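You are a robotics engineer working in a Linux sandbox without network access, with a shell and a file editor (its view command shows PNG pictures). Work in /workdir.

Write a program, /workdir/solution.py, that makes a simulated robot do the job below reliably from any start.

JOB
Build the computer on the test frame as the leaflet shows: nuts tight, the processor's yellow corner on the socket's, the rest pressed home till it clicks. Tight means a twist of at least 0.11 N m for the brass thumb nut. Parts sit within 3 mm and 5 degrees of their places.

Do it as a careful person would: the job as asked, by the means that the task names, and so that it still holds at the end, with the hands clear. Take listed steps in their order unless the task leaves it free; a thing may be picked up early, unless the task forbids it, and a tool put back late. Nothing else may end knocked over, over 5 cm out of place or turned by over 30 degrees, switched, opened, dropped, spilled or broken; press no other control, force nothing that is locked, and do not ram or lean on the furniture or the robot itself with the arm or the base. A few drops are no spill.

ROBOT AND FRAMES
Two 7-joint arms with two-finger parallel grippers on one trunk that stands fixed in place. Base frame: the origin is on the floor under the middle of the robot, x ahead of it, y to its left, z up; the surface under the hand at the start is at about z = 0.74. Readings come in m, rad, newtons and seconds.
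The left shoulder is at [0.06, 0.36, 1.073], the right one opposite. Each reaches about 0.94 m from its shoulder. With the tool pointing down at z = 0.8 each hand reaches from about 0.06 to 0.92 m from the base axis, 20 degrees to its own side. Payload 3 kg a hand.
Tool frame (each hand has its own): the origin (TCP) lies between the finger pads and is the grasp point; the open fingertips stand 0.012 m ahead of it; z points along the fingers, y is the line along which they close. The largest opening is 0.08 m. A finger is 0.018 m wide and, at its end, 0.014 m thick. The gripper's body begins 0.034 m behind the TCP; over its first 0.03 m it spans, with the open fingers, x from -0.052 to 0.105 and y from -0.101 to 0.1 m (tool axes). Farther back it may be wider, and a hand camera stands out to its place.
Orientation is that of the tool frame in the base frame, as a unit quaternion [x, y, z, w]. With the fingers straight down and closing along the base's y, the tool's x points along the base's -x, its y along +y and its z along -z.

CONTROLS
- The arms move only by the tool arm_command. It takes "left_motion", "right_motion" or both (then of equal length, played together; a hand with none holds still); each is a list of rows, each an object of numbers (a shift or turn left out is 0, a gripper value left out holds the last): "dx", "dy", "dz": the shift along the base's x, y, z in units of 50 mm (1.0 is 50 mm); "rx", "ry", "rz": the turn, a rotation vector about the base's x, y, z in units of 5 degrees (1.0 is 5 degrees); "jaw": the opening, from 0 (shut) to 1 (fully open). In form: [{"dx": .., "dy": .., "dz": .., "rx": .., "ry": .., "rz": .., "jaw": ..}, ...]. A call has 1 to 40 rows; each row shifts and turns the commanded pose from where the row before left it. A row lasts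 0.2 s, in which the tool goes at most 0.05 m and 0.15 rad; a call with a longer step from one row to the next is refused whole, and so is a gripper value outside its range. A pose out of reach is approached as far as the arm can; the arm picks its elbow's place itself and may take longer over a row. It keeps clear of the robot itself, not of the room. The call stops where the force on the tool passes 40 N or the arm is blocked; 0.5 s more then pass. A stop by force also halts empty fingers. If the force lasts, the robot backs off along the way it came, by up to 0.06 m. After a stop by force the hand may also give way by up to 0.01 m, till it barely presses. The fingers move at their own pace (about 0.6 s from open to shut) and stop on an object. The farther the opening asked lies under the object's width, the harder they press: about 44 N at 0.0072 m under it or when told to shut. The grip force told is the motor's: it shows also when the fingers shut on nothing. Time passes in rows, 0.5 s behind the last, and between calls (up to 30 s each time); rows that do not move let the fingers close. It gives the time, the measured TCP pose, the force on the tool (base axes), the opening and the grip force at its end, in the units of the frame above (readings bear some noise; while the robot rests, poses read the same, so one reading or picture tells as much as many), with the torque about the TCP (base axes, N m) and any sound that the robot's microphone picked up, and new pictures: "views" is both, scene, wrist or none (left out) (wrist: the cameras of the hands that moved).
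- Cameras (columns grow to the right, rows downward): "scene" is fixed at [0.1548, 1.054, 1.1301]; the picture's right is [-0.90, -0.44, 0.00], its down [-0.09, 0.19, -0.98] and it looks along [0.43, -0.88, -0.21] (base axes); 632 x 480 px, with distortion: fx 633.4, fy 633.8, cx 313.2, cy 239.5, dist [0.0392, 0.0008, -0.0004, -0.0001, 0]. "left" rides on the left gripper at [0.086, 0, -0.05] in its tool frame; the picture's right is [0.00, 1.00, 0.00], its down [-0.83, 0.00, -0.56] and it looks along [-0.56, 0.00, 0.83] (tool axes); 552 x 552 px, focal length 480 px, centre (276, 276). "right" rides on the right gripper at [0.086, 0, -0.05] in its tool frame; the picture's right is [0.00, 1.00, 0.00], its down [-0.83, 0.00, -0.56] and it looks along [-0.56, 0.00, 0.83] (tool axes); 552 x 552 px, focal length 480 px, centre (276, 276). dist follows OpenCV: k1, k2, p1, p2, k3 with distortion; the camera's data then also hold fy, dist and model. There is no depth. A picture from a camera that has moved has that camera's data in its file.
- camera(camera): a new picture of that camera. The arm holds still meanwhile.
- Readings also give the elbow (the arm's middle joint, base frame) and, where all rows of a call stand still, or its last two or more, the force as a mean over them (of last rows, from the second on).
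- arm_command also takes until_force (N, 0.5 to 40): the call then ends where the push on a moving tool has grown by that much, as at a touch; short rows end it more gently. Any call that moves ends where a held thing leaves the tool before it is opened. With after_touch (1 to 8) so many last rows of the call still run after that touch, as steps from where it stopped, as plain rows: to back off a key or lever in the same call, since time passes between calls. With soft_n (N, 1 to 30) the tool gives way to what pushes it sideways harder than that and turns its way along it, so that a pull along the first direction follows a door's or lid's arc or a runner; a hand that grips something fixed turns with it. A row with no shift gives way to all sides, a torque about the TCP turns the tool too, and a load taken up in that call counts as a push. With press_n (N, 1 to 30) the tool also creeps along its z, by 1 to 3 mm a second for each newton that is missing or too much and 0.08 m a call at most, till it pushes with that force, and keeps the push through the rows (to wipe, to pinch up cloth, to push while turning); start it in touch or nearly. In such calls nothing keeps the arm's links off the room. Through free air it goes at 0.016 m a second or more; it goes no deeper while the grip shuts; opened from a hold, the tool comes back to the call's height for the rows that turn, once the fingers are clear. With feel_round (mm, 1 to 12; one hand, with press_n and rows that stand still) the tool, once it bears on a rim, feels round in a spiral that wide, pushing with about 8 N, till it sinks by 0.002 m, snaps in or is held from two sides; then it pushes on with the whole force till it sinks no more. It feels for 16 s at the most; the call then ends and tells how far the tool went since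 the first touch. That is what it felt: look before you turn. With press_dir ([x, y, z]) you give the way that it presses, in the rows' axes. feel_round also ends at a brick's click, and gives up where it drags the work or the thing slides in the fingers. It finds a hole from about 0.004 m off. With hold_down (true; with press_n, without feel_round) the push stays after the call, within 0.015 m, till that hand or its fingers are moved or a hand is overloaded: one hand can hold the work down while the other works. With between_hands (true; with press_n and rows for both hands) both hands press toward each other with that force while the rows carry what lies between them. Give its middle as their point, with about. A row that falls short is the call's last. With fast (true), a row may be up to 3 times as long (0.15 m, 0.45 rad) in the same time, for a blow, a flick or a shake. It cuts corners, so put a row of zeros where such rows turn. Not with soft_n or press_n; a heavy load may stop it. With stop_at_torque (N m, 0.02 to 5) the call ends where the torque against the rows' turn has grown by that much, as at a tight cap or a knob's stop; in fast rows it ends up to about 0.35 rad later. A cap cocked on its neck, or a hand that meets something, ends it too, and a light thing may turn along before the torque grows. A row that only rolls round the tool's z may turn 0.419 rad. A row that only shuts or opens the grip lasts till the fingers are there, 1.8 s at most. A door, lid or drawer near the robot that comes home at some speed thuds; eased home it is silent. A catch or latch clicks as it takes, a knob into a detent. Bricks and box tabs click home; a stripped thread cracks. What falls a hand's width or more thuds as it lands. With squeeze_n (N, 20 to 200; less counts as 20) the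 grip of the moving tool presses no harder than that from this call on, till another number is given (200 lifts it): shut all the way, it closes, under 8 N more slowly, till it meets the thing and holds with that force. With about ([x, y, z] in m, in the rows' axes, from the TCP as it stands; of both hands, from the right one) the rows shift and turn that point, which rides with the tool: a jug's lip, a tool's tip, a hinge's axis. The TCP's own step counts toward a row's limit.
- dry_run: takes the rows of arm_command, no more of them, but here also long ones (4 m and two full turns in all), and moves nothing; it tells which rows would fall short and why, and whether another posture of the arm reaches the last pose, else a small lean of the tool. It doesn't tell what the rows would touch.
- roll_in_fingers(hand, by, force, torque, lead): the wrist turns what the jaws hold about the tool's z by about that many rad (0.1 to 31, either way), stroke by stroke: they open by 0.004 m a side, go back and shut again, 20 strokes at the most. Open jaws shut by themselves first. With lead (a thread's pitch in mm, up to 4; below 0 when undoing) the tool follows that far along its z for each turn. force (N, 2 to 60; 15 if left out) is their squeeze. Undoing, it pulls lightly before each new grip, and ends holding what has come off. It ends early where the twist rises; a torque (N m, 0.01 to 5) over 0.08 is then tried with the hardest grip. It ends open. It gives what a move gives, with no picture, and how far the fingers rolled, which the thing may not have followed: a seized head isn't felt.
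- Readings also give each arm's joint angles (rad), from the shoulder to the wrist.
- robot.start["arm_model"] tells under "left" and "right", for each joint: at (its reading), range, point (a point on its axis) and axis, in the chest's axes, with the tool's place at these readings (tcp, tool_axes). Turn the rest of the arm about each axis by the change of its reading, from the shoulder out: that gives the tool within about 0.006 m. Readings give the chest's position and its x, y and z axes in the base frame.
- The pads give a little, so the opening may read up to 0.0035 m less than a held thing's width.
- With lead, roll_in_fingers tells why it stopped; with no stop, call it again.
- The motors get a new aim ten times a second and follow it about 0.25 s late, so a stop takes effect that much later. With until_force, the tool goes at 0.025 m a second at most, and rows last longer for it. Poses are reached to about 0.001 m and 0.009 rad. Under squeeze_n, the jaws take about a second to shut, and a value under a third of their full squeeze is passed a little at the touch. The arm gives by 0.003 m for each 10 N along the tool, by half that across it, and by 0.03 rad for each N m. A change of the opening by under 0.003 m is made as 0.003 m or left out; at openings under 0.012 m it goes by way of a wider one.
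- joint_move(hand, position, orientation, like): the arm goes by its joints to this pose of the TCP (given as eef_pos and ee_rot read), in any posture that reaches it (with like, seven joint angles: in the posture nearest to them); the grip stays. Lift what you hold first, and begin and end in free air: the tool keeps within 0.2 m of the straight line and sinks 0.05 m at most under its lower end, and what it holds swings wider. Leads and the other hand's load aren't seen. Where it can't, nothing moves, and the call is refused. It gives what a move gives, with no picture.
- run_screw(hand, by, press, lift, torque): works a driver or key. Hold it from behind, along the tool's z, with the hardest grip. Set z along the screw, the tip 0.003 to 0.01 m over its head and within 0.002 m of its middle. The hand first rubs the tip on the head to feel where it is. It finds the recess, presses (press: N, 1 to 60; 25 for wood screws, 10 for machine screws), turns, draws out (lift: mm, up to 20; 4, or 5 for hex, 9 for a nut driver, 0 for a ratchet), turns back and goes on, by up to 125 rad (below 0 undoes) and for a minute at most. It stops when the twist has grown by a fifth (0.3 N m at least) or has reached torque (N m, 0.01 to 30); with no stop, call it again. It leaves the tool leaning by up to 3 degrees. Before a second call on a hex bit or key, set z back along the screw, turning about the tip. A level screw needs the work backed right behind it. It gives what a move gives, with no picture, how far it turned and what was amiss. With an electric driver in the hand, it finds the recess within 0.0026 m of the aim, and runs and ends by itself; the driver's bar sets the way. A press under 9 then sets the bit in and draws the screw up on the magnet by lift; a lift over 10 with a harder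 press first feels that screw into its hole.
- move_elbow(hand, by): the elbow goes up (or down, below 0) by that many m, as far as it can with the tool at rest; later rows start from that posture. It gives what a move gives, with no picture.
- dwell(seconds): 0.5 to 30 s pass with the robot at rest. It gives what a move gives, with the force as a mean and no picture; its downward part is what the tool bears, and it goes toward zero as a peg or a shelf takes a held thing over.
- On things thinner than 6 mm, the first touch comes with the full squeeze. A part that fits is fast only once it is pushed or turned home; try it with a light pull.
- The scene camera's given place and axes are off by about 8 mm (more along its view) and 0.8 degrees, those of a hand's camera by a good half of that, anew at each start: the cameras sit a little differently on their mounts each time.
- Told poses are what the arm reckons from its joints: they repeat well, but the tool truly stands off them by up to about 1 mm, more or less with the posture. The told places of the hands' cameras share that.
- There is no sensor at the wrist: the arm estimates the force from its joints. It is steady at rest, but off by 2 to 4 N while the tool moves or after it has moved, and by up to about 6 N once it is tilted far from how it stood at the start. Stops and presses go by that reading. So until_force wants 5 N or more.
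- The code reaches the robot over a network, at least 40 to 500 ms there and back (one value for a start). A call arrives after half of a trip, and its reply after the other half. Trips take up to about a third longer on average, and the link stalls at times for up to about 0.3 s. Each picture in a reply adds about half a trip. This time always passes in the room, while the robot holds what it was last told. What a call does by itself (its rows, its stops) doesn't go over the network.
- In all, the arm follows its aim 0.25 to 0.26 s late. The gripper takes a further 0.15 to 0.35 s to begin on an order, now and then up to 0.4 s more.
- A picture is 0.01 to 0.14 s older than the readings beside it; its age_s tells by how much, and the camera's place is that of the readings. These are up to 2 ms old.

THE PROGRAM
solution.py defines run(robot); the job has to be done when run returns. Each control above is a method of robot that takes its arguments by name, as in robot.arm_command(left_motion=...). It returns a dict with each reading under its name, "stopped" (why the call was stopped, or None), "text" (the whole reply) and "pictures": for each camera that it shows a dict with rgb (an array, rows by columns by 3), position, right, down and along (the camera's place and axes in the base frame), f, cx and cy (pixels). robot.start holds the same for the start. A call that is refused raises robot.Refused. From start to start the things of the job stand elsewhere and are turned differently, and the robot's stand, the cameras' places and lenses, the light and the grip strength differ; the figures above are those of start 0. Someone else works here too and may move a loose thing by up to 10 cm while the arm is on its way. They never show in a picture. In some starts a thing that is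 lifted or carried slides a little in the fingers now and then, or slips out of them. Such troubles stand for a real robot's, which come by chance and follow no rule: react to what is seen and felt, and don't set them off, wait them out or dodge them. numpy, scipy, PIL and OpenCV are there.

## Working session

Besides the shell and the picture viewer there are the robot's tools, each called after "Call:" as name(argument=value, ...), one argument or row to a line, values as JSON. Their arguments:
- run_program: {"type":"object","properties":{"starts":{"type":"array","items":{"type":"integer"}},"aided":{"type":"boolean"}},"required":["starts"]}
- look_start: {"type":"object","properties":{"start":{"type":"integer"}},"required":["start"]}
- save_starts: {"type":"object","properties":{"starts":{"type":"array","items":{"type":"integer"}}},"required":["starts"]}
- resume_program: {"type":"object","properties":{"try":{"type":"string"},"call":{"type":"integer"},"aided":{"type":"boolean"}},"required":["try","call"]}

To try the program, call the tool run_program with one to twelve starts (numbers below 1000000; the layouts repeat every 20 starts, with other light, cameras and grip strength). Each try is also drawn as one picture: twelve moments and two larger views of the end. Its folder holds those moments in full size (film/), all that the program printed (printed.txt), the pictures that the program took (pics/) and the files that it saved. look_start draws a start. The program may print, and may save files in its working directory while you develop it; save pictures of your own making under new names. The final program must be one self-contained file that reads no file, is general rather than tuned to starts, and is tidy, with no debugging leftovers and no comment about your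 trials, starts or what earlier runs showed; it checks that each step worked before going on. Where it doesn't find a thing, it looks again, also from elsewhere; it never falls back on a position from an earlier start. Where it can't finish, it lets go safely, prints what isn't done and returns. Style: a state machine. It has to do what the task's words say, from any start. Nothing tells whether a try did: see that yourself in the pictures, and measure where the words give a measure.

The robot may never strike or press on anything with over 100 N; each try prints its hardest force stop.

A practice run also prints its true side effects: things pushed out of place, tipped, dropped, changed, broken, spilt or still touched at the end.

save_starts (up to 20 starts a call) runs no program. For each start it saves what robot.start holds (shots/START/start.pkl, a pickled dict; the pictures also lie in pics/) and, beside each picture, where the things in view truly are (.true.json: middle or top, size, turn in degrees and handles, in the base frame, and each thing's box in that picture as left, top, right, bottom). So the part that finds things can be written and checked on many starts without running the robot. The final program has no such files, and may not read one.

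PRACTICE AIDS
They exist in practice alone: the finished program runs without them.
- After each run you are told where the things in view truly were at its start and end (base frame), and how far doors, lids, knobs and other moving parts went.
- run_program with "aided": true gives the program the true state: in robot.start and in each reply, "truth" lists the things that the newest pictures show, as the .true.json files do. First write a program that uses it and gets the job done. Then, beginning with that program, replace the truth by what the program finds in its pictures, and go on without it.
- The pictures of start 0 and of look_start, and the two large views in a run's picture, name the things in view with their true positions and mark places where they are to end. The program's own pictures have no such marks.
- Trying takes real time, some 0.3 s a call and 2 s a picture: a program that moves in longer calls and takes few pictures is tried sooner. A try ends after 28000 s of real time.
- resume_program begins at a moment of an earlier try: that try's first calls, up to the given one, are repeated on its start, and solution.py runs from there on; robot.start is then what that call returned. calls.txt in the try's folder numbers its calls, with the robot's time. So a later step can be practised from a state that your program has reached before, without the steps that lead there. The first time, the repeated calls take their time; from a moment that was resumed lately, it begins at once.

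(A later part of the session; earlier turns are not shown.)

```bash
cd /workdir; ls; wc -l src/*; cat src/10_geometry.py src/20_shapes.py
```

```text
P.pkl
__pycache__
a.txt
b.txt
ba0.py
data.py
dev.py
devlib.py
drops.pkl
e.py
e1.py
e2.py
ed.py
ex.py
far.png
far.txt
fb.py
fc.py
fc2.py
fd.py
fg.py
fitcard.py
fitdims.py
fp.py
fp2.py
fp3.py
ft.py
g.txt
held.pkl
ik.py
last.sh
lg.sh
live.py
ll.sh
m.png
m.txt
mkdrop.py
mkheld.py
near.png
near.txt
old
ortho.py
pics
runs
shots
solution.py
src
src_029
src_030
src_034
src_036
start0
stub_drop.py
stub_drop2.py
stub_full.py
stub_nonut.py
t.py
t1.py
t2.py
t3.py
t4.py
t5.py
td.py
tex.py
theld.py
tmp
tools.py
tp.py
tr.sh
truth.py
ttd.py
v.png
   238 src/10_geometry.py
   199 src/20_shapes.py
   171 src/25_parts.py
   307 src/30_vision.py
   151 src/35_detect.py
   157 src/40_motion.py
   222 src/50_bench.py
   534 src/60_job.py
  1979 total
"""Builds the computer on the test frame, step by step as its leaflet shows."""

import re
from collections import namedtuple
from contextlib import suppress
from copy import copy
from dataclasses import dataclass, replace
from enum import Enum, IntEnum, auto
from functools import cached_property, lru_cache
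from itertools import islice, product

import cv2
import numpy as np
from scipy.optimize import least_squares
from scipy.spatial.transform import Rotation

MM = 0.001
UP = np.array([0.0, 0.0, 1.0])
DOWN = np.diag([-1.0, 1.0, -1.0])


class Trouble(Exception):
    """A step did not work out as expected."""


# ---------------------------------------------------------------- geometry

def pose(position=(0, 0, 0), rotation=np.eye(3)):
    matrix = np.eye(4)
    matrix[:3, :3] = rotation
    matrix[:3, 3] = position
    return matrix


def turn(axis, degrees):
    return Rotation.from_euler(axis, degrees, degrees=True).as_matrix()


def spin(vector):
    return Rotation.from_rotvec(vector).as_matrix()


def facing(yaw, lean=0.0):
    """Fingers down, the camera looking along yaw; with lean it looks more steeply down."""
    return turn("z", yaw) @ turn("y", lean) @ DOWN


def offset(x=0.0, y=0.0, z=0.0, yaw=0.0):
    """A pose given in millimetres and degrees."""
    return pose(np.array([x, y, z]) * MM, turn("z", yaw))


def inverse(matrix):
    return pose(-matrix[:3, :3].T @ matrix[:3, 3], matrix[:3, :3].T)


def apply(matrix, points):
    return points @ matrix[:3, :3].T + matrix[:3, 3]


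def nudged(matrix, twist):
    """The pose shifted and turned about its own origin, along the outer axes."""
    return pose(matrix[:3, 3] + twist[:3], spin(twist[3:]) @ matrix[:3, :3])


def difference(goal, start):
    """The twist that nudges start into goal."""
    rotation = Rotation.from_matrix(goal[:3, :3] @ start[:3, :3].T)
    return np.r_[goal[:3, 3] - start[:3, 3], rotation.as_rotvec()]


def shifted(matrix, shift):
    return pose(matrix[:3, 3] + shift, matrix[:3, :3])


def raised(matrix, height):
    return shifted(matrix, UP * height)


def apart(one, other):
    """The level distance between two poses."""
    return np.linalg.norm(one[:2, 3] - other[:2, 3])


def tilt(matrix):
    return np.degrees(np.arccos(np.clip(matrix[2, 2], -1, 1)))


def heading(vector):
    return np.degrees(np.arctan2(vector[1], vector[0]))


def levelled(matrix):
    return pose(matrix[:3, 3], turn("z", heading(matrix[:3, 0])))


def unrolled(matrix):
    """The pose rolled about its z till its y is level."""
    across = np.cross(UP, matrix[:3, 2])
    across /= np.linalg.norm(across)
    return pose(matrix[:3, 3], np.c_[np.cross(across, matrix[:3, 2]), across, matrix[:3, 2]])


def squared(rotation):
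    """The rotation, tipped the shortest way till one of its axes is upright."""
    axis = max([*rotation.T, *-rotation.T], key=lambda axis: axis[2])
    return spin(np.cross(axis, UP) / np.sinc(np.arccos(min(axis[2], 1)) / np.pi)) @ rotation


def tool_yaw(tool):
    """How far a tool pose is turned about the vertical, whatever its lean."""
    _, _, z, w = Rotation.from_matrix(tool[:3, :3] @ DOWN).as_quat()
    return wrap(2 * np.degrees(np.arctan2(z, w)))


def wrap(degrees, period=360.0):
    return (degrees + period / 2) % period - period / 2


def spread(*values):
    """Three lengths in millimetres and three angles in degrees as a twist."""
    return np.r_[np.array(values[:3]) * MM, np.radians(values[3:])]


# ---------------------------------------------------------------- shapes (mm)

def box(x, y, size_x, size_y, low, high):
    return np.array([[x - size_x / 2, y - size_y / 2, low], [x + size_x / 2, y + size_y / 2, high]], float)


def loop(*corners):
    return [(corners[i - 1], corners[i]) for i in range(len(corners))]


def rim(solid, level=1):
    """The upper (or lower) four edges of a box."""
    (x0, y0, _), (x1, y1, _) = solid
    z = solid[level][2]
    return loop((x0, y0, z), (x1, y0, z), (x1, y1, z), (x0, y1, z))


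def wire(solid):
    top, bottom = rim(solid), rim(solid, 0)
    return top + bottom + [(a[0], b[0]) for a, b in zip(top, bottom)]


def crosswise(*solids):
    """The short level edges of long thin boxes: they alone tell where these are along their length."""
    return [(a, b) for solid in solids for a, b in wire(solid)[:8] if np.linalg.norm(np.subtract(a, b)) < 20]


def rectangle(x, y, size_x, size_y, z):
    return rim(box(x, y, size_x, size_y, z, z))


def circle(x, y, radius, z, count=16):
    """Short tangents all round a level circle."""
    lines = []
    for angle in np.arange(count) * 2 * np.pi / count:
        c, s = np.cos(angle), np.sin(angle)
        middle, half = np.array([x + radius * c, y + radius * s, z]), np.array([-s, c, 0]) * 0.1
        lines.append((middle - half, middle + half))
    return lines


def dots(*patches):
    """Points spread over flat boxes."""
    return np.array([low + (high - low) * share for low, high in patches
                     for share in product(*[(0, 0.5, 1) if size else (0,) for size in high - low])])


class Colour(IntEnum):
    GREY, RED, ORANGE, YELLOW, METAL, BEIGE, GREEN, PURPLE = range(8)


class Shape:
    """What a thing is like: solid boxes, points on its edges, and points of known colour."""

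    def __init__(self, solids, lines=(), step=2.5, **paint):
        self.solids = np.array(solids, float).reshape(-1, 2, 3) * MM
        self.paint = {Colour[name.upper()]: points * MM for name, points in paint.items()}
        points, tangents = [], []
        for start, end in np.array(lines, float):
            length = np.linalg.norm(end - start)
            count = max(1, int(length / step + 0.01))
            points += [start + (end - start) * (i + 0.5) / count for i in range(count)]
            tangents += [(end - start) / length] * count
        self.points, self.tangents = np.reshape(points, (-1, 3)) * MM, np.reshape(tangents, (-1, 3))


class Body:
    """A shape at a pose."""

    def __init__(self, shape, place):
        self.shape, self.pose = shape, place
        self.support = self.weakest = self.evidence = 0.0

    @property
    def points(self):
        return apply(self.pose, self.shape.points)

    @property
    def middle(self):
        return apply(self.pose, (self.shape.points.min(0) + self.shape.points.max(0)) / 2)

    @property
    def radius(self):
        return np.sqrt(self.shape.points.var(0).sum())


def box_corners(solids):
    return np.array([[solids[:, i, 0], solids[:, j, 1], solids[:, k, 2]] for i, j, k in product((0, 1), repeat=3)]).transpose(2, 0, 1)


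def gaps(solids, place, body, sweep=np.zeros(3)):
    """How far each box of the body stays from the solids while these move on from place by sweep."""
    between = inverse(place) @ body.pose
    theirs = between[:3, :3].T
    axes = np.r_[np.eye(3), theirs, np.cross(np.eye(3)[:, None], theirs).reshape(-1, 3)]
    lengths = np.linalg.norm(axes, axis=1)
    axes = (axes[lengths > 0.01] / lengths[lengths > 0.01, None]).T
    way = sweep @ place[:3, :3] @ axes / 2
    middles = (solids.mean(1) @ axes + way)[:, None] - apply(between, body.shape.solids.mean(1)) @ axes
    halves = (np.ptp(solids, axis=1) @ np.abs(axes))[:, None] + np.ptp(body.shape.solids, axis=1) @ np.abs(theirs @ axes)
    return (np.abs(middles) - halves / 2 - np.abs(way)).max(2).min(0)


def distances(starts, rays, solids, margin):
    """How many times its length each ray goes before it meets one of the boxes (all in one frame)."""
    scale = 1 / np.where(np.abs(rays) < 1e-9, 1e-9, rays)
    a = (solids[:, None, 0] - margin - starts) * scale
    b = (solids[:, None, 1] + margin - starts) * scale
    enter, leave = np.minimum(a, b).max(2), np.maximum(a, b).min(2)
    return np.where((enter < leave) & (leave > 0), enter, np.inf).min(0)


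def hidden(points, eye, solids):
    return distances(points, eye - points, solids, -0.15 * MM) < 1


FULL_OPENING = 0.08
CORNERS = [(-1, -1), (-1, 1), (1, 1), (1, -1)]
STUD_PITCH = 77.0
STUD_TOP = 36.0
BOARD_SEAT = 25.6
FLOOR = 4.0
THREAD_LEAD = 0.7


def corner_clips(x, y, reach, length, low, high):
    """Four L-shaped clips round a square: their walls and outer upper edges."""
    solids, lines = [], []
    for a, b in CORNERS:
        tip = (x + a * reach, y + b * reach, high)
        lines += [(tip, (tip[0] - a * length, tip[1], high)), (tip, (tip[0], tip[1] - b * length, high))]
        solids += [box(tip[0] - a * length / 2, tip[1] - b, length, 2, low, high),
                   box(tip[0] - a, tip[1] - b * length / 2, 2, length, low, high)]
    return solids, lines


def hand_shape(opening):
    """The gripper with its camera and wrist, in the tool's frame."""
    solids = [box(0, 0, 44, 202, -45, -34), box(0, 0, 62, 202, -110, -45), box(-40, 0, 24, 30, -110, -44),
              box(50, 0, 40, 30, -105, -55), box(86, 0, 38, 44, -80, -34), box(0, 0, 120, 120, -300, -110)]
    for side in (-1, 1):
        for thickness, low, high in ((14.2, -7, 12), (18.7, -13, -7), (22.8, -19, -13), (26.3, -34, -19)):
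            solids.append(box(0, side * (opening / MM + thickness) / 2, 18 if high > 0 else 21, thickness, low, high))
    return Shape(solids)


def tray_shape(colour, fittings):
    solids, lines = [box(0, 0, 260, 283, 0, FLOOR), *fittings], []
    for side in (-1, 1):
        solids += [box(side * 127.5, 0, 5, 283, 0, 11), box(0, side * 139, 260, 5, 0, 11)]
        lines += [((side * 130, -128, 11), (side * 130, 128, 11)), ((-116, side * 141.5, 11), (116, side * 141.5, 11))]
    return Shape(solids, lines, 6, **{colour: dots(*[box(x, 0, 0, 220, 4, 4) for x in (-115, 115)], box(0, 0, 160, 250, 4, 4))})


def parts_tray_shape():
    holders = [box(10, -90.5, 24, 24, 4, 12.5), box(10, -5, 13.9, 54.8, 4, 13), box(45, 101, 80, 11.5, 4, 17.6),
               box(-55, -54.5, 7.1, 139, 4, 10.5), box(-95, -54.5, 7.1, 139, 4, 10.5), box(43.3, 110, 92, 7, 4, 10.5)]
    holders += [box(x, -54.5 + side * 68, 7.1, 3.5, 4, 14.7) for x in (-55, -95) for side in (-1, 1)]
    return tray_shape("beige", holders)


def board_tray_shape():
    return tray_shape("grey", [box(0, y, 140, 8, 4, 12.5) for y in (26, -81)])


def leaflet_shape():
    sheet = box(0, 0, 420, 297, -3, 0)
    grid = [((x, -141, 0), (x, 123.5, 0)) for x in (-101, 0, 101)] + [((-201, y, 0), (201, y, 0)) for y in (-51, 36.5)]
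    return Shape([sheet], rim(sheet) + 2 * rim(sheet)[::2] + grid, 8, grey=dots(*[box(x, 0, 0, 240, 0, 0) for x in (-204, 204)], box(0, -143, 300, 0, 0, 0)))


def frame_shape():
    plate, face = box(0, 0, 210.2, 210.2, 4.7, 10.5), box(0, 0, 208.2, 208.2, 0, 11.7)
    solids, lines = [plate, face], rim(face) + rim(plate, 0)
    for a, b in CORNERS:
        x, y = a * STUD_PITCH, b * STUD_PITCH
        solids += [box(x, y, 6.2, 6.2, 11.7, 24), box(x, y, 3.6, 3.6, 24, STUD_TOP)]
        lines += circle(x, y, 4.45, 24, 12)
    return Shape(solids, lines, 5, grey=dots(box(0, 0, 190, 190, 11.7, 11.7), box(0, 0, 80, 80, 11.7, 11.7)))


def board_shape():
    plate, ports = box(0, 0, 170.4, 170.4, -1.6, 0), box(-73.3, 0, 24, 80, 0, 31.5)
    slots = [box(31, 12, 7.1, 138.6, 0, 6.8), box(53, 12, 7.1, 138.6, 0, 6.8), box(-4, -66, 92, 6.9, 0, 6.4)]
    power, chipset = box(75, 0, 13.9, 54.8, 0, 10), box(-20, -36, 32, 26.2, 0, 4.4)
    solids, lines = corner_clips(-20, 22, 30.5, 11, 0, 14.6)
    solids += [plate, ports, power, chipset, box(-20, 22, 43.3, 43.3, 0, 3.0), box(-18.5, 66, 59, 4, 0, 7.7)] + slots
    solids += [box(x, 12 + side * 68, 7.1, 3.5, 0, 11) for x in (31, 53) for side in (-1, 1)]
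    for solid in [plate, ports, power, chipset] + slots:
        lines += rim(solid)
    lines += rectangle(75, 0, 9.4, 50.4, 10) + rectangle(-20, -36, 29.1, 23.1, 4.4)
    lines += rectangle(-20, 22, 43.3, 43.3, 5.4)[::2] + rectangle(-20, 22, 37.9, 37.9, 3.7)[::2]
    lines += loop((-39, 2.9, 3.7), (-26.1, 2.9, 3.7), (-39, 15.8, 3.7))
    for a, b in CORNERS:
        lines += circle(a * STUD_PITCH, b * STUD_PITCH, 2.25, 0, 12)
    for k in range(6):
        lines += circle(-46 + 11 * k, 66, 2.9, 7.7, 8)
    return Shape(solids, lines, green=dots(box(0, 0, 130, 156, 0, 0), box(13, 0, 0, 90, 0, 0), box(75, 0, 0, 110, 0, 0)),
                 grey=dots(box(-73.3, 0, 14, 60, 31.5, 31.5)))


def nut_shape():
    solids = [box(0, 0, *size, 5, 15.9) for size in ((11.2, 11.2), (14.6, 6), (6, 14.6))] + [box(0, 0, 6.2, 6.2, 0, 5)]
    rings = [(2.0, 16, 16), (7.5, 16, 16), (8.2, 15.2, 8), (8.1, 5, 16), (4.5, 0.2, 12)]
    return Shape(solids, [line for ring in rings for line in circle(0, 0, *ring)],
                 metal=dots(box(0, 0, 8, 8, 16, 16), *[box(x, 0, 0, 5, 7, 14) for x in (-7.8, 7.8)]))


def processor_shape():
    plate, lid = box(0, 0, 37.4, 37.4, 0, 1.6), box(0, 0, 29.6, 29.6, 1.6, 4.2)
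    marks = [((-14, -3, 4.2), (-3, -14, 4.2)), ((-18, -13, 1.6), (-13, -18, 1.6))]
    return Shape([plate, lid], rim(plate) + rim(lid) + marks, 1.5, grey=dots(box(3, 3, 14, 14, 4.2, 4.2)),
                 green=dots(box(16.8, 0, 0, 28, 1.6, 1.6), box(0, 16.8, 28, 0, 1.6, 1.6)), yellow=dots(box(-11.5, -11.5, 3, 3, 4.2, 4.2)))


def cooler_shape():
    block = box(0, 0, 27.9, 22, 0, 15.8)
    lines = wire(block)[4:]
    for k in range(-3, 4):
        lines += rectangle(4.32 * k, 0, 2.2, 22, 15.8)
    return Shape([block], lines, 2, metal=dots(box(0, 0, 17.3, 14, 15.8, 15.8)))


def sink_shape():
    block = box(0, 0, 51.8, 51.8, 0, 29.7)
    solids, lines = corner_clips(0, 0, 27.7, 11, 28, 35.4)
    for i in range(-4, 5):
        for j in range(-4, 5):
            if max(abs(i), abs(j)) == 4 and min(abs(i), abs(j)) < 3:
                lines += rectangle(6.25 * i, 6.25 * j, 4.3, 4.3, 29.7)
    return Shape(solids + [block], lines + wire(block)[4:], grey=dots(box(0, 0, 37.5, 37.5, 29.7, 29.7)))


def fan_shape():
    block = box(0, 0, 50, 50, 0, 15)
    return Shape([block * [1, 1, 0.9]], wire(block) + circle(0, 0, 23.3, 15, 40) + circle(0, 0, 9, 14.4, 20), 2,
                 orange=dots(box(0, 0, 9, 9, 14.4, 14.4)), grey=dots(box(0, 0, 43, 43, 15, 15))[[0, 2, 6, 8]])


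def power_shape():
    case, plug = box(0, 0, 11.5, 51.4, 9.7, 33.7), box(0, 0, 9, 49.6, 0, 9.7)
    return Shape([case, plug], wire(case) + rim(case)[1::2] + wire(plug)[4:], 2,
                 yellow=dots(box(0, 0, 5, 40, 33.7, 33.7), *[box(x, 0, 0, 40, 15, 29) for x in (-5.75, 5.75)]))


def memory_shape():
    stick, label = box(0, 0, 5.6, 132.2, 6, 32.7), box(0, 45.1, 6.5, 30.1, 14, 33.15)
    lines = wire(label) + rim(stick) + wire(stick)[8:] + 7 * crosswise(stick, label)
    return Shape([stick, label], lines, 2.5,
                 red=dots(box(0, -20, 1, 80, 32.7, 32.7), *[box(x, -20, 0, 80, 16, 28) for x in (-2.8, 2.8)]),
                 grey=dots(box(0, 45, 1, 20, 33.15, 33.15), *[box(x, 45, 0, 20, 18, 28) for x in (-3.25, 3.25)]))


def card_shape():
    plate, shroud = box(0, 6.1, 118, 3.9, 7.8, 66.7), box(-0.1, -2.2, 100.4, 12.7, 14.4, 63.8)
    bracket, contacts = box(-59.5, -0.2, 1.2, 17, 13, 72.1), box(-1.6, 6.1, 82, 1.6, 0.5, 7.8)
    fan = [((ax, -8.55, az), (bx, -8.55, bz)) for (ax, az, _), (bx, bz, _) in circle(10, 38.1, 20.9, 0, 32)]
    lines = wire(plate) + wire(shroud) + wire(bracket) + fan + 6 * crosswise(plate) + 2 * crosswise(shroud)
    return Shape([plate, shroud, bracket, contacts], lines, 3,
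                 purple=dots(box(0, -2.5, 80, 4, 64, 64), box(-30, -8.55, 25, 0, 22, 56)), green=dots(box(0, 8.05, 90, 0, 20, 58)))


def all_round(shape, solids=(), lines=(), **paint):
    """The shape with what shows of it only when it has toppled."""
    more, both = Shape(solids, lines, 2, **paint), copy(shape)
    both.solids, both.points, both.tangents = (np.r_[getattr(shape, name), getattr(more, name)] for name in ("solids", "points", "tangents"))
    both.paint = {colour: np.concatenate([s.paint[colour] for s in (shape, more) if colour in s.paint]) for colour in {*shape.paint, *more.paint}}
    return both


def toppled_nut():
    sides = [((0, side * radius, low), (0, side * radius, high)) for side in (-1, 1) for radius, low, high in ((8.1, 4.5, 15.5), (4.6, 0, 4.2))]
    rings = circle(0, 0, 2.3, 0) + circle(0, 0, 4.5, 0) + circle(0, 0, 7.8, 4.3, 22) + circle(0, 0, 7.9, 15.7, 14)
    return all_round(nut_shape(), lines=2 * sides + rings, metal=dots(box(0, 0, 9, 9, 4.9, 4.9), *[box(x, 0, 0, 2, 1, 4) for x in (-4.4, 4.4)]))


def toppled_processor():
    return all_round(processor_shape(), lines=rectangle(0, 0, 37.4, 37.4, 0), green=dots(box(0, 0, 32, 32, 0, 0), box(0, 0, 14, 14, 0, 0)))


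def toppled_cooler():
    fins = [line for k in range(-3, 3) for line in wire(box(4.32 * k + 2.16, 0, 2.1, 22, 4.3, 15.8))[8:]]
    return all_round(cooler_shape(), lines=fins, metal=dots(box(0, 0, 27.9, 22, 2, 2), box(0, 0, 27.9, 14, 12, 12), box(0, 0, 20, 14, 0, 0)))


def toppled_sink():
    pins = [line for k in range(-4, 5) for pin in (box(6.25 * k, 0, 4.3, 54.3, 15, 21), box(0, 6.25 * k, 54.3, 4.3, 15, 21)) for line in wire(pin)[8:]]
    return all_round(sink_shape(), [box(0, 0, 53.4, 53.4, 0, 27)], pins + wire(box(0, 0, 53.6, 53.6, 0, 7.1)),
                     grey=dots(box(0, 0, 53.6, 53.6, 4, 4), box(0, 0, 40, 40, 0, 0)))


def toppled_fan():
    struts = [line for a, b in ((1, 0), (0, 1), (-1, 0), (0, -1)) for line in rectangle(16 * a, 16 * b, 2.8 + 11 * abs(a), 2.8 + 11 * abs(b), 0)]
    walls = [box(side * 25, 0, 0, 30, 7, 7) for side in (-1, 1)] + [box(0, side * 25, 30, 0, 7, 7) for side in (-1, 1)]
    return all_round(fan_shape(), lines=2 * struts + circle(0, 0, 23.3, 0, 40) + circle(0, 0, 9, 0.2, 20),
                     orange=dots(box(0, 0, 9, 9, 0, 0)), grey=np.r_[dots(*walls), dots(box(0, 0, 43, 43, 0, 0))[[0, 2, 6, 8]]])


def toppled_memory():
    contacts = box(0, 0, 1.6, 130, 0, 6)
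    return all_round(memory_shape(), [contacts], wire(contacts)[4:] + rectangle(0, 0, 5.6, 132.2, 6), yellow=dots(box(0, -35, 1.6, 40, 2, 2)))


def toppled_card():
    return all_round(card_shape(), lines=2 * wire(box(-1.6, 6.1, 82, 1.6, 0.5, 7.8))[4:], yellow=dots(box(5, 6.1, 50, 1.6, 3, 3)))


def joined(shape, other, place):
    """The shape with another's boxes added, square to it, at place."""
    corners = apply(place, box_corners(other.solids))
    both = copy(shape)
    both.solids = np.r_[shape.solids, np.stack([corners.min(1), corners.max(1)], 1)]
    return both
```

```bash
cd /workdir; cat src/25_parts.py
```

```text
# ---------------------------------------------------------------- the things of the job

class State(Enum):
    SURVEY = auto()
    CHOOSE = auto()
    FIND = auto()
    PICK = auto()
    HAND_OVER = auto()
    SET_ASIDE = auto()
    INSERT = auto()
    SCREW = auto()
    INSPECT = auto()
    PUSH = auto()
    RECOVER = auto()
    FINISH = auto()
    END = auto()


Hold = namedtuple("Hold", "pose width cost square", defaults=[True])
PAD = np.array(list(product(np.arange(-9, 9.1, 1.5), [0], np.arange(-7.5, 12.1, 1.5)))) * MM


def way_out(tool):
    """The steepest direction in which open fingers slide off what they hold."""
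    way = UP - tool[2, 1] * tool[:3, 1]
    return way / np.linalg.norm(way)


def crowding(room):
    """Near zero with room all round, more for each thing that is close, endless at a touch."""
    return (np.exp(-room / (2 * MM)) + 0.05 * np.exp(-room / (10 * MM))).sum() if room.min() > 0 else np.inf


def from_above(spots, widths, leans=(0,), cost=0.0):
    """Holds down onto the upright part: the TCP's spots, the best first, and the width for each yaw of the hand."""
    return [Hold(pose(np.array(spot) * MM, facing(yaw + flip, lean)), width * MM, cost + 0.03 * rank + abs(lean) / 150)
            for (rank, spot), (yaw, width), flip, lean in product(enumerate(spots), widths.items(), (0, 180), leans)]


def from_side(spots, widths, leans=(0,)):
    """The same for the part lying on either of its x faces, in the axes that it then has."""
    return [hold._replace(pose=pose(rotation=turn("z", flip) @ turn("y", -90)) @ hold.pose)
            for hold in from_above(spots, widths, leans) for flip in (0, 180)]


def from_all_sides(shape, asides, leans, skews=((0, 0),)):
    """Holds down onto each of the shape's faces, wherever the pads get a fair bite of it."""
    holds = []
    for rotation in Rotation.create_group("O").as_matrix():
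        lying, corners = Body(shape, pose(rotation=rotation)), box_corners(shape.solids).reshape(-1, 3) @ rotation.T
        top, size = corners.max(0), np.ptp(corners, axis=0)
        depths = {min(share * size[2], 22 * MM) for share in (0.85, 0.65, 0.45)}
        for aside, depth, lean, (yaw, roll) in product(asides, depths, leans, skews):
            axes, square = turn("x", roll) @ facing(yaw, lean), not (yaw or roll)
            tips = top - size * [0.5 - aside, 0.5, 0] + UP * (9 * MM * abs(axes[2, 0]) - depth)
            tool = pose(tips - 12 * MM * axes[:, 2], axes)
            pad, across = apply(inverse(lying.pose) @ tool, PAD), axes[:, 1] @ rotation
            one, other = (0.1 - distances(pad + 0.1 * side, -side[None], shape.solids, 0) for side in (across, -across))
            width = one.max() + other.max() + MM
            bite = ((one > one.max() - 1.5 * MM) & (other > other.max() - 1.5 * MM) if square else one > -1).sum()
            if bite >= 6 and width < FULL_OPENING - 5 * MM:
                tool = shifted(tool, axes[:, 1] * (one.max() - other.max()) / 2)
                if gaps(hand_shape(width + 3 * MM).solids, tool, lying, way_out(tool) * 0.06).min() > MM:
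                    cost = 0.3 + 8 / bite + 10 * abs(aside) * size[0] + abs(lean) / 150 + (abs(yaw) + abs(roll)) / 40
                    holds.append(Hold(inverse(lying.pose) @ tool, width, cost, square))
    return holds


def resting(shape, rotation=np.eye(3), support=FLOOR):
    """The pose over the table of a shape that lies, so turned, on a support of that height."""
    lowest = (box_corners(shape.solids) @ rotation[2]).min()
    return pose(UP * (support * MM - lowest), rotation)


@dataclass(eq=False)
class Kind:
    """A sort of thing. Lengths are in millimetres."""
    name: str
    shape: Shape
    toppled: Shape = None           # its shape when it does not stand, if more shows then
    support: float = FLOOR          # height over the table at which it usually stands
    poses: tuple = (np.eye(3),)     # the ways in which it can lie
    turns: int = 1                  # how often it looks the same in a full turn
    holds: tuple = ()
    seats: tuple = ()               # its places on the frame or the board
    rim: float = 0.0                # height over its seat at which it meets its socket
    fixing: State = State.CHOOSE    # what makes it fast
    top: tuple = (0, 0, 0)          # where to push it home

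    @property
    def rests(self):
        return [resting(self.shape, rotation, self.support) for rotation in self.poses]

    @property
    def tumbles(self):
        """All the ways in which it may come to lie, some 30 degrees apart."""
        counts = {lean: 1 if self is NUT else max(round(12 * np.sin(np.radians(lean)) / 4) * 4, 1) for lean in range(0, 31 if self is BOARD else 181, 30)}
        return [turn("y", lean) @ turn("z", 360 * k / count) for lean, count in counts.items() for k in range(max(count // self.turns, 1))]

    @property
    def freedom(self):
        """How it can move in a fit, along its own axes."""
        return ROUND if self is NUT else FREE

    @cached_property
    def any_holds(self):
        return from_all_sides(self.toppled or self.shape, (0, 0.15, -0.15, 0.3, -0.3, 0.44, -0.44), (0, -20, 15, 30, 44))

    @cached_property
    def skew_holds(self):
        """Holds that do not meet the faces squarely: good enough to take it somewhere else."""
        return from_all_sides(self.toppled or self.shape, (0, 0.25, -0.25), (0, 25), list(product((0, 12, -12, 24, -24), (0, 20, -20)))[1:])

    @cached_property
    def giving_holds(self):
        """Holds from the side or from below that leave room for the other hand to take it from above."""
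        holds = []
        for hold in self.any_holds:
            if -0.4 < hold.pose[2, 2] < 0.9:
                giver = Body(hand_shape(hold.width), hold.pose)
                cost = min(crowding(gaps(hand_shape(taker.width + 5 * MM).solids, taker.pose, giver, UP * 0.06))
                           for taker in self.holds if tilt(taker.pose) > 130)
                holds += [hold._replace(cost=hold.cost + cost)] * int(cost < np.inf)
        return holds

    def shape_at(self, place):
        return self.toppled if self.toppled and tilt(place) > 40 else self.shape


class Thing(Body):
    def __init__(self, kind, place):
        super().__init__(kind.shape_at(place), place)
        self.kind, self.score = kind, 0.0


UPRIGHT, ON_SIDE = np.eye(3), turn("y", 90)
NUT_HOLD = 20.5 * MM
FRAME = Kind("test frame", frame_shape(), support=0, turns=4)
BOARD_TRAY = Kind("mainboard tray", board_tray_shape(), support=0, turns=2)
PARTS_TRAY = Kind("component tray", parts_tray_shape(), support=0, turns=2)
LEAFLET = Kind("leaflet", leaflet_shape(), support=0, poses=(turn("x", 61.7),))
BOARD = Kind("mainboard", board_shape(), support=12.7, rim=12, seats=[offset(z=BOARD_SEAT)],
             holds=from_above([(-73.3, 0, 29)], {90: 24}))
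NUT = Kind("thumb nut", nut_shape(), toppled_nut(), turns=8, rim=10.4, fixing=State.SCREW,
           seats=[offset(a * STUD_PITCH, b * STUD_PITCH) for a, b in CORNERS],
           holds=from_above([(0, 0, NUT_HOLD / MM)], {0: 16, 45: 16, 90: 16, 135: 16}) + from_above([(0, 0, 23.5)], {0: 16, 90: 16}, cost=0.5))
PROCESSOR = Kind("processor", processor_shape(), toppled_processor(), support=12.8, rim=2.3, seats=[offset(-20, 22, 3.15)],
                 holds=from_above([(0, 0, 12.4)], {0: 37.4}))
COOLER = Kind("chipset cooler", cooler_shape(), toppled_cooler(), turns=2, rim=2.3, fixing=State.PUSH, top=(0, 0, 15.8),
              seats=[offset(-20, -36, 2.1)], holds=from_above([(0, 0, 19)], {0: 22, 90: 27.9}, (0, 15, -15)))
SINK = Kind("heat sink", sink_shape(), toppled_sink(), turns=4, rim=5.9, fixing=State.PUSH, top=(0, 0, 29.7),
            seats=[offset(-20, 22, 8.7)], holds=from_above([(0, 0, 26)], {0: 54.6, 90: 54.6}))
FAN = Kind("fan", fan_shape(), toppled_fan(), turns=4, rim=5.7, fixing=State.PUSH, top=(0, 0, 15),
           seats=[offset(-20, 22, 38.4)], holds=from_above([(0, 0, 16), (0, 0, 21), (0, 0, 22.5)], {0: 50, 90: 50}, (0, 15, -15)))
POWER = Kind("power module", power_shape(), poses=(UPRIGHT, ON_SIDE), turns=2, rim=9.5, fixing=State.PUSH,
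             top=(0, 0, 33.7), seats=[offset(75, 0, 0.5)],
             holds=from_above([(0, 0, 33)], {90: 11.4})
             + from_side([(17, 0, 8.3), (22, 0, 8.3), (13, 0, 8.3), (17, 0, 11), (22, 0, 11), (13, 0, 11)], {0: 51.5})
             + from_side([(16.85, y, z) for z in (8.3, 11) for y in (0, 12, -12)], {90: 33.7}))
MEMORY = Kind("memory module", memory_shape(), toppled_memory(), support=10.5, rim=5.8, fixing=State.PUSH, top=(0, 0, 32.7),
              seats=[offset(31, 12, 1), offset(53, 12, 1)],
              holds=from_above([(0, y, 31) for y in (0, 27, -30, 32)], {90: 5.6})
              + from_above([(0, y, 35) for y in (0, 27, -30, 32)] + [(0, -47, 31)], {90: 5.6}, cost=0.4))
CARD = Kind("graphics card", card_shape(), toppled_card(), rim=5.8, fixing=State.PUSH, top=(-1.6, 6.1, 66.7),
            seats=[offset(-2.7, -72.2, 0.6)], holds=from_above([(x, -0.2, 60) for x in (0, 15, -15, 32, -32)], {0: 17}))
TRAYS = (BOARD_TRAY, PARTS_TRAY)
FURNITURE = (FRAME, *TRAYS, LEAFLET)
SLOTTED = (MEMORY, CARD)
PARTS = (BOARD, NUT, PROCESSOR, COOLER, SINK, FAN, POWER, MEMORY, CARD)
```

```bash
cd /workdir; cat src/30_vision.py
```

```text
# ---------------------------------------------------------------- vision

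MOUNT_SPREAD = spread(3, 3, 3, 0.4, 0.4, 0.4)
POSTURE_SPREAD = spread(0.3, 0.3, 0.3, 0.04, 0.04, 0.04)
RESTING = spread(30, 30, 0.5, 0.3, 0.3, 30)
STANDING = spread(30, 30, 1, 0.1, 0.1, 30)
UNTILTED = spread(30, 30, 30, 0.2, 0.2, 30)
FREE = spread(30, 30, 30, 30, 30, 30)
ROUND = spread(30, 30, 30, 30, 30, 0.1)
CLAMPED = spread(0.4, 0.3, 3, 0.3, 3, 0.5)
SLIDING = spread(0.1, 0.1, 3, 0.1, 0.1, 0.1)
RECOGNISED = 0.3
LIKELY, FOUND, SURE = 0.2, 0.29, 0.36
FACING_ROBOT = -90.0
SLANTS = 8
HUES = {Colour.RED: (0, 17, 0.35), Colour.ORANGE: (23, 14, 0.4), Colour.YELLOW: (53, 14, 0.35), Colour.METAL: (42, 24, 0.2),
        Colour.BEIGE: (38, 14, 0.18), Colour.GREEN: (132, 42, 0.15), Colour.PURPLE: (270, 30, 0.2)}


def finger_boxes(opening):
    half = opening / 2 / MM
    boxes = []
    for side in (-1, 1):
        boxes += [box(0, side * (half + 7), 19, 15, -10, 13), box(0, side * (half + 14), 23, 27, -40, -6)]
    return np.array(boxes) * MM


def sample(image, pixels):
    flat = pixels.reshape(-1, pixels.shape[-2], 2).astype(np.float32)
    values = cv2.remap(image, flat, None, cv2.INTER_LINEAR, borderMode=cv2.BORDER_CONSTANT)
    return values.reshape(pixels.shape[:-1] + image.shape[2:])


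class Mount:
    """A hand's camera: its lens, how it is told to sit on the tool, and how far that is off."""

    def __init__(self, picture, tool):
        axes = np.array([picture["right"], picture["down"], picture["along"]]).T
        self.told = inverse(tool) @ pose(picture["position"], Rotation.from_matrix(axes).as_matrix())
        self.error = np.eye(4)
        self.focal, self.centre = picture["f"], np.array([picture["cx"], picture["cy"]]) - 0.5
        self.size = np.array(np.shape(picture["rgb"])[1::-1])


class Sight:
    """What a hand's camera can see from a tool pose."""

    def __init__(self, tool, mount, opening, load=None):
        self.tool, self.told = tool, tool @ mount.told
        self.mount, self.fingers, self.load = mount, finger_boxes(opening), load

    @property
    def eye(self):
        return self.told @ self.mount.error

    def pixels(self, local):
        return local[..., :2] / np.maximum(local[..., 2:], 0.01) * self.mount.focal + self.mount.centre

    def project(self, points):
        return self.pixels(apply(inverse(self.eye), points))

    def frames(self, points):
        pixels = self.project(points)
        return ((pixels > 4) & (pixels < self.mount.size - 5)).all(-1)

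    def sees(self, points, bodies=()):
        """Which of these points are in the picture, and not behind the fingers, their load or the bodies."""
        seen, eye = self.frames(points), self.eye[:3, 3]
        for solids, place in [(self.fingers, self.tool)] + [(b.shape.solids, b.pose) for b in (self.load, *bodies) if b]:
            back = inverse(place)
            seen[seen] = ~hidden(apply(back, points[seen]), apply(back, eye), solids)
        return seen


class View(Sight):
    """One picture of a hand's camera, with its gradients."""

    def __init__(self, picture, tool, mount, opening):
        super().__init__(tool, mount, opening)
        self.rgb = np.asarray(picture["rgb"])
        self.smooth = smooth = cv2.GaussianBlur(self.rgb.astype(np.float32), (0, 0), 0.8)
        light = cv2.GaussianBlur(smooth.mean(2), (0, 0), 4)[..., None] + 40
        self.gx = cv2.Sobel(smooth, -1, 1, 0, scale=1 / 8) / light
        self.gy = cv2.Sobel(smooth, -1, 0, 1, scale=1 / 8) / light
        self.tensor = np.dstack([(a * b).sum(2) for a, b in ((self.gx, self.gx), (self.gx, self.gy), (self.gy, self.gy))])

    @cached_property
    def colours(self):
        """For each colour, how well each pixel has it."""
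        hue, saturation, value = cv2.split(cv2.cvtColor(self.smooth / 255, cv2.COLOR_RGB2HSV))
        tint, maps = saturation - 0.03 / (value + 0.01), {}
        for colour, (middle, half, least) in HUES.items():
            maps[colour] = np.clip((half - np.abs(wrap(hue - middle))) / 6 + 0.5, 0, 1) * np.clip((saturation - least) / 0.1 + 0.5, 0, 1)
        maps[Colour.METAL] = np.maximum(maps[Colour.METAL], value > 0.9)
        maps[Colour.GREY] = np.clip(3 - tint / 0.08 - 1.4 * maps[Colour.GREEN], 0, 1)
        return maps

    def edges(self):
        """For each pixel: its ray, the direction across its edge, and that edge's strength."""
        xx, xy, yy = cv2.split(self.tensor)
        angle = np.arctan2(2 * xy, xx - yy) / 2
        rays = (np.dstack(np.meshgrid(*map(np.arange, self.mount.size))) - self.mount.centre) / self.mount.focal
        return rays, np.dstack([np.cos(angle), np.sin(angle)]), np.sqrt(np.hypot(2 * xy, xx - yy))

    @cached_property
    def slants(self):
        """For each compass direction, how well each pixel shows an edge that runs so on a level surface."""
        rays, across, strength = self.edges()
        normals = np.dstack([across, -(across * rays).sum(2)]) @ self.eye[:2, :3].T
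        compass = np.arctan2(normals[..., 1], normals[..., 0]).astype(np.float32)
        strength = strength ** 2 / (self.tensor[..., 0] + self.tensor[..., 2] + 0.04 ** 2)
        return [strength * np.maximum(np.cos(2 * (compass - np.pi * k / SLANTS)), 0) ** 2 for k in range(SLANTS)]

    def likeness(self, body):
        """The body's shape, with the edges that this picture shows on it in place of its own."""
        rays, across, strength = self.edges()
        ridges = cv2.Canny(*cv2.split((across * strength[..., None] * 10000).astype(np.int16)), 400, 700, L2gradient=True) > 0
        eye = inverse(body.pose) @ self.eye
        rays = np.c_[rays[ridges], np.ones(ridges.sum())] @ eye[:3, :3].T
        depths = distances(eye[:3, 3], rays, body.shape.solids, 0.7 * MM)
        points = eye[:3, 3] + rays * np.minimum(depths, 1)[:, None]
        kept = np.flatnonzero((depths < 1) & self.sees(apply(body.pose, points)))
        kept = kept[::len(kept) // 400 + 1]
        shape = copy(body.shape)
        shape.points, shape.tangents = points[kept], across[ridges][kept] @ [-eye[:3, 1], eye[:3, 0]]
        return shape


def find_edges(view, eye, body, seen, reach):
    """For the body's seen edge points: how far off the picture's nearest strong edge lies."""
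    world = apply(body.pose, body.shape.points[seen])
    local = apply(inverse(eye), world)
    at = view.pixels(local)
    along = view.pixels(local + body.shape.tangents[seen] @ body.pose[:3, :3].T @ eye[:3, :3] * 1e-4) - at
    along /= np.linalg.norm(along, axis=1, keepdims=True) + 1e-12
    normal = np.c_[-along[:, 1], along[:, 0]]
    steps = np.arange(-reach - 0.5, reach + 0.6, 0.5)
    across = 0
    for slide in (-1.5, 0, 1.5):
        spots = (at + slide * along)[:, None] + steps[:, None] * normal[:, None]
        across = across + sample(view.gx, spots) * normal[:, None, :1] + sample(view.gy, spots) * normal[:, None, 1:]
    strength = np.linalg.norm(across, axis=2) / 3
    middle, before, after = strength[:, 1:-1], strength[:, :-2], strength[:, 2:]
    peaks = middle * (middle >= before) * (middle > after) * np.exp(-0.5 * (steps[1:-1] / reach) ** 2)
    best, rows = peaks.argmax(1), np.arange(len(at))
    m, b, a = middle[rows, best], before[rows, best], after[rows, best]
    shift = steps[1:-1][best] + 0.25 * np.clip((a - b) / np.maximum(2 * m - a - b, 1e-9), -1, 1)
    weight = (peaks[rows, best] > 0) * m ** 2 / (m ** 2 + 0.04 ** 2)
    pull = np.c_[normal, -(normal * local[:, :2]).sum(1) / local[:, 2]] * view.mount.focal / local[:, 2:]
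    return world, local, pull, shift, weight


def adjust(bodies, views, spreads, others=(), axes=np.eye(3), reaches=(4, 3, 2, 1.5, 1.5), calibrate=False):
    """Moves the bodies, and with calibrate the camera's mount, till the edges lie on the pictures'.

    The last view's told pose counts as true; the farther another is from it, the more it may be off.
    """
    mount, starts = views[0].mount, [body.pose for body in bodies]
    slack = np.zeros((len(views), 6))
    first_view = 6 + 6 * len(bodies)
    size = first_view + 6 * len(views)
    both = np.kron(np.eye(2), axes)
    prior = np.zeros((size, size))
    prior[:6, :6] = np.diag((MOUNT_SPREAD * (1 if calibrate else 1e-4)) ** -2)
    for i, sigma in enumerate(spreads):
        prior[6 + 6 * i:12 + 6 * i, 6 + 6 * i:12 + 6 * i] = both @ np.diag(sigma ** -2) @ both.T
    ways = [np.linalg.norm(difference(view.tool, views[-1].tool) * [1, 1, 1, 0.1, 0.1, 0.1]) for view in views]
    prior[first_view:, first_view:] = np.diag(np.outer(np.clip(np.array(ways) / 0.1, 1e-3, 1.3), POSTURE_SPREAD).ravel() ** -2)
    everything = list(bodies) + list(others)
    seen = [[view.sees(b.points, everything) for b in bodies] for view in views]
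    for reach in reaches:
        state = np.r_[difference(mount.error, np.eye(4)) * calibrate,
                      np.ravel([difference(b.pose, s) for b, s in zip(bodies, starts)]), slack.ravel()]
        matrix, vector = prior.copy(), -prior @ state
        agreed, counted = np.zeros((2, len(bodies), len(views)))
        for v, view in enumerate(views):
            eye = view.eye @ nudged(np.eye(4), slack[v])
            for i, body in enumerate(bodies):
                if seen[v][i].sum() < 4:
                    continue
                world, local, pull, shift, weight = find_edges(view, eye, body, seen[v][i], reach)
                weight = weight / (1 + (shift / (0.45 * reach)) ** 2) ** 2
                outer = pull @ eye[:3, :3].T
                by_eye = -np.c_[pull, np.cross(local, pull)]
                jacobian = np.c_[by_eye, outer, np.cross(world - body.pose[:3, 3], outer), by_eye]
                columns = np.r_[0:6, 6 + 6 * i:12 + 6 * i, first_view + 6 * v:first_view + 6 * v + 6]
                matrix[np.ix_(columns, columns)] += jacobian.T @ (jacobian * weight[:, None])
                vector[columns] += jacobian.T @ (weight * shift)
                agreed[i, v], counted[i, v] = weight.sum(), len(weight)
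        step = np.linalg.solve(matrix, vector)
        if calibrate:
            mount.error = nudged(mount.error, step[:6])
        for i, body in enumerate(bodies):
            body.pose = nudged(body.pose, step[6 + 6 * i:12 + 6 * i])
            body.support = agreed[i].sum() / max(counted[i].sum(), 10)
            body.evidence = agreed[i].sum()
            body.weakest = (agreed[i] / np.maximum(counted[i], 10)).min()
        slack += step[first_view:].reshape(-1, 6)
    return slack


def sliding(direction, millimetres):
    return [np.r_[direction / np.linalg.norm(direction) * millimetres * MM, 0, 0, 0]]


def turning(axis, degrees, lever=np.zeros(3)):
    return [np.r_[np.cross(axis, lever), axis] * np.radians(degrees)]


def level(millimetres, degrees):
    """The ways in which a thing can move on a level surface."""
    return sliding(np.eye(3)[0], millimetres) + sliding(np.eye(3)[1], millimetres) + turning(UP, degrees)


def edge_scores(body, view, twists, others=(), limit=260):
    """How well the body's edges meet the picture's after each of the twists."""
    seen = np.flatnonzero(view.sees(body.points, [body, *others]))
    if len(seen) < 8:
        return np.zeros(len(twists))
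    seen = seen[np.linspace(0, len(seen) - 1, min(limit, len(seen))).astype(int)]
    back = inverse(view.eye)
    arms = body.shape.points[seen] @ body.pose[:3, :3].T
    local = apply(back, arms + body.pose[:3, 3])
    along = view.pixels(local + body.shape.tangents[seen] @ (back @ body.pose)[:3, :3].T * 1e-4) - view.pixels(local)
    along = (along / (np.linalg.norm(along, axis=1, keepdims=True) + 1e-12)).astype(np.float32)
    scores = []
    for part in np.array_split(twists, len(twists) // 2000 + 1):
        moved = arms @ (back[:3, :3] @ spin(part[:, 3:])).transpose(0, 2, 1)
        spots = view.pixels(moved + apply(back, part[:, :3] + body.pose[:3, 3])[:, None])
        xx, xy, yy = np.moveaxis(sample(view.tensor, spots), -1, 0)
        across = xx * along[:, 1] ** 2 - 2 * xy * along[:, 0] * along[:, 1] + yy * along[:, 0] ** 2
        scores.append((across ** 2 / ((xx + yy + 0.04 ** 2) * (xx + yy) + 1e-12)).mean(1))
    return np.concatenate(scores)


def search(body, views, ranges, sigma, others=(), axes=np.eye(3), tries=3):
    """Finds the body within the ranges (twists, either way) of where it is believed to be, and fits it there."""
    counts = []
    for twist in ranges:
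        moved = apply(nudged(body.pose, twist), body.shape.points)
        shifts = [np.linalg.norm(view.project(moved) - view.project(body.points), axis=1) for view in views]
        counts.append(int(np.clip(np.median(shifts, axis=1).max() / 1.7 + 0.7, 0, 60)))
    ticks = np.stack(np.meshgrid(*[np.arange(-n, n + 1) for n in counts]), -1).reshape(-1, len(ranges))
    twists = ticks / np.maximum(counts, 1) @ np.array(ranges)
    scores = sum(edge_scores(body, view, twists, others) for view in views)
    picks = []
    for _ in range(tries):
        picks.append(scores.argmax())
        scores[np.linalg.norm(ticks - ticks[picks[-1]], axis=1) < 2.5] = 0
    fits = [Body(body.shape, nudged(body.pose, twist)) for twist in [np.zeros(6), *twists[picks]]]
    for fit in fits:
        adjust([fit], views, [sigma], others, axes, reaches=(3, 2, 1.5, 1.5))
    best = max(fits, key=lambda fit: fit.support)
    body.pose, body.support, body.weakest, body.evidence = best.pose, best.support, best.weakest, best.evidence
    return body.support


def outshines(body, rival, view):
    """Whether a body meets the picture clearly better than its rival, on the edges where the two differ."""
    seen = view.sees(body.points, [body]) & view.sees(rival.points, [rival])
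    if seen.sum() < 4:
        return False
    (there, _, pull, *ours), (here, _, _, *theirs) = (find_edges(view, view.eye, b, seen, 1.5) for b in (body, rival))
    differ = np.abs(((there - here) @ view.eye[:3, :3] * pull).sum(1)) > 1.5
    gain, loss = (weight / (1 + (shift / 0.7) ** 2) ** 2 for shift, weight in (ours, theirs))
    return (gain - loss)[differ].sum() > 0.2 * differ.sum() + 2


def slid(body, view):
    """The held body where it is now, if it has clearly slid or swung in the fingers; else where it was."""
    axes, best = view.tool[:3, :3], Body(body.shape, body.pose)
    drop, drift = sliding(axes[:, 2], 12), sliding(axes[:, 0], 8)
    swing = turning(axes[:, 1], 15, body.pose[:3, 3] - view.tool[:3, 3])
    for ranges, sigma in ((drop, SLIDING), (drop + swing, CLAMPED), (drop + drift, CLAMPED)):
        fit = Body(body.shape, body.pose)
        best.support = max(best.support, search(fit, [view], ranges, sigma, axes=axes))
        if outshines(fit, best, view):
            best = fit
    return best


def calibrate(body, views):
    """Works out how the camera sits on the hand from several pictures of a resting body."""
    mount, marks, seen = views[0].mount, body.shape.points[::7], []
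    for view in views:
        fit, ray = Body(body.shape, body.pose), body.middle - view.eye[:3, 3]
        if np.linalg.norm(ray) > 0.19:
            search(fit, [view], level(14, 1.5) + sliding(ray, 14), FREE)
            adjust([fit], [view], [FREE])
        if fit.support > 0.42:
            visible = marks[view.sees(apply(fit.pose, marks))]
            seen.append((view, visible, view.project(apply(fit.pose, visible))))

    def misfit(values):
        error, place = nudged(np.eye(4), values[:6]), nudged(body.pose, values[6:])
        return np.concatenate([values[:6] / MOUNT_SPREAD] + [
            (view.pixels(apply(inverse(view.told @ error) @ place, points)) - pixels).ravel() / 3
            for view, points, pixels in seen])

    if len(seen) < 4:
        return False
    values = least_squares(misfit, np.zeros(12), x_scale=0.001, loss="soft_l1").x
    mount.error, body.pose = nudged(np.eye(4), values[:6]), nudged(body.pose, values[6:])
    adjust([body], views, [FREE], calibrate=True)
    return body.support > 0.45
```

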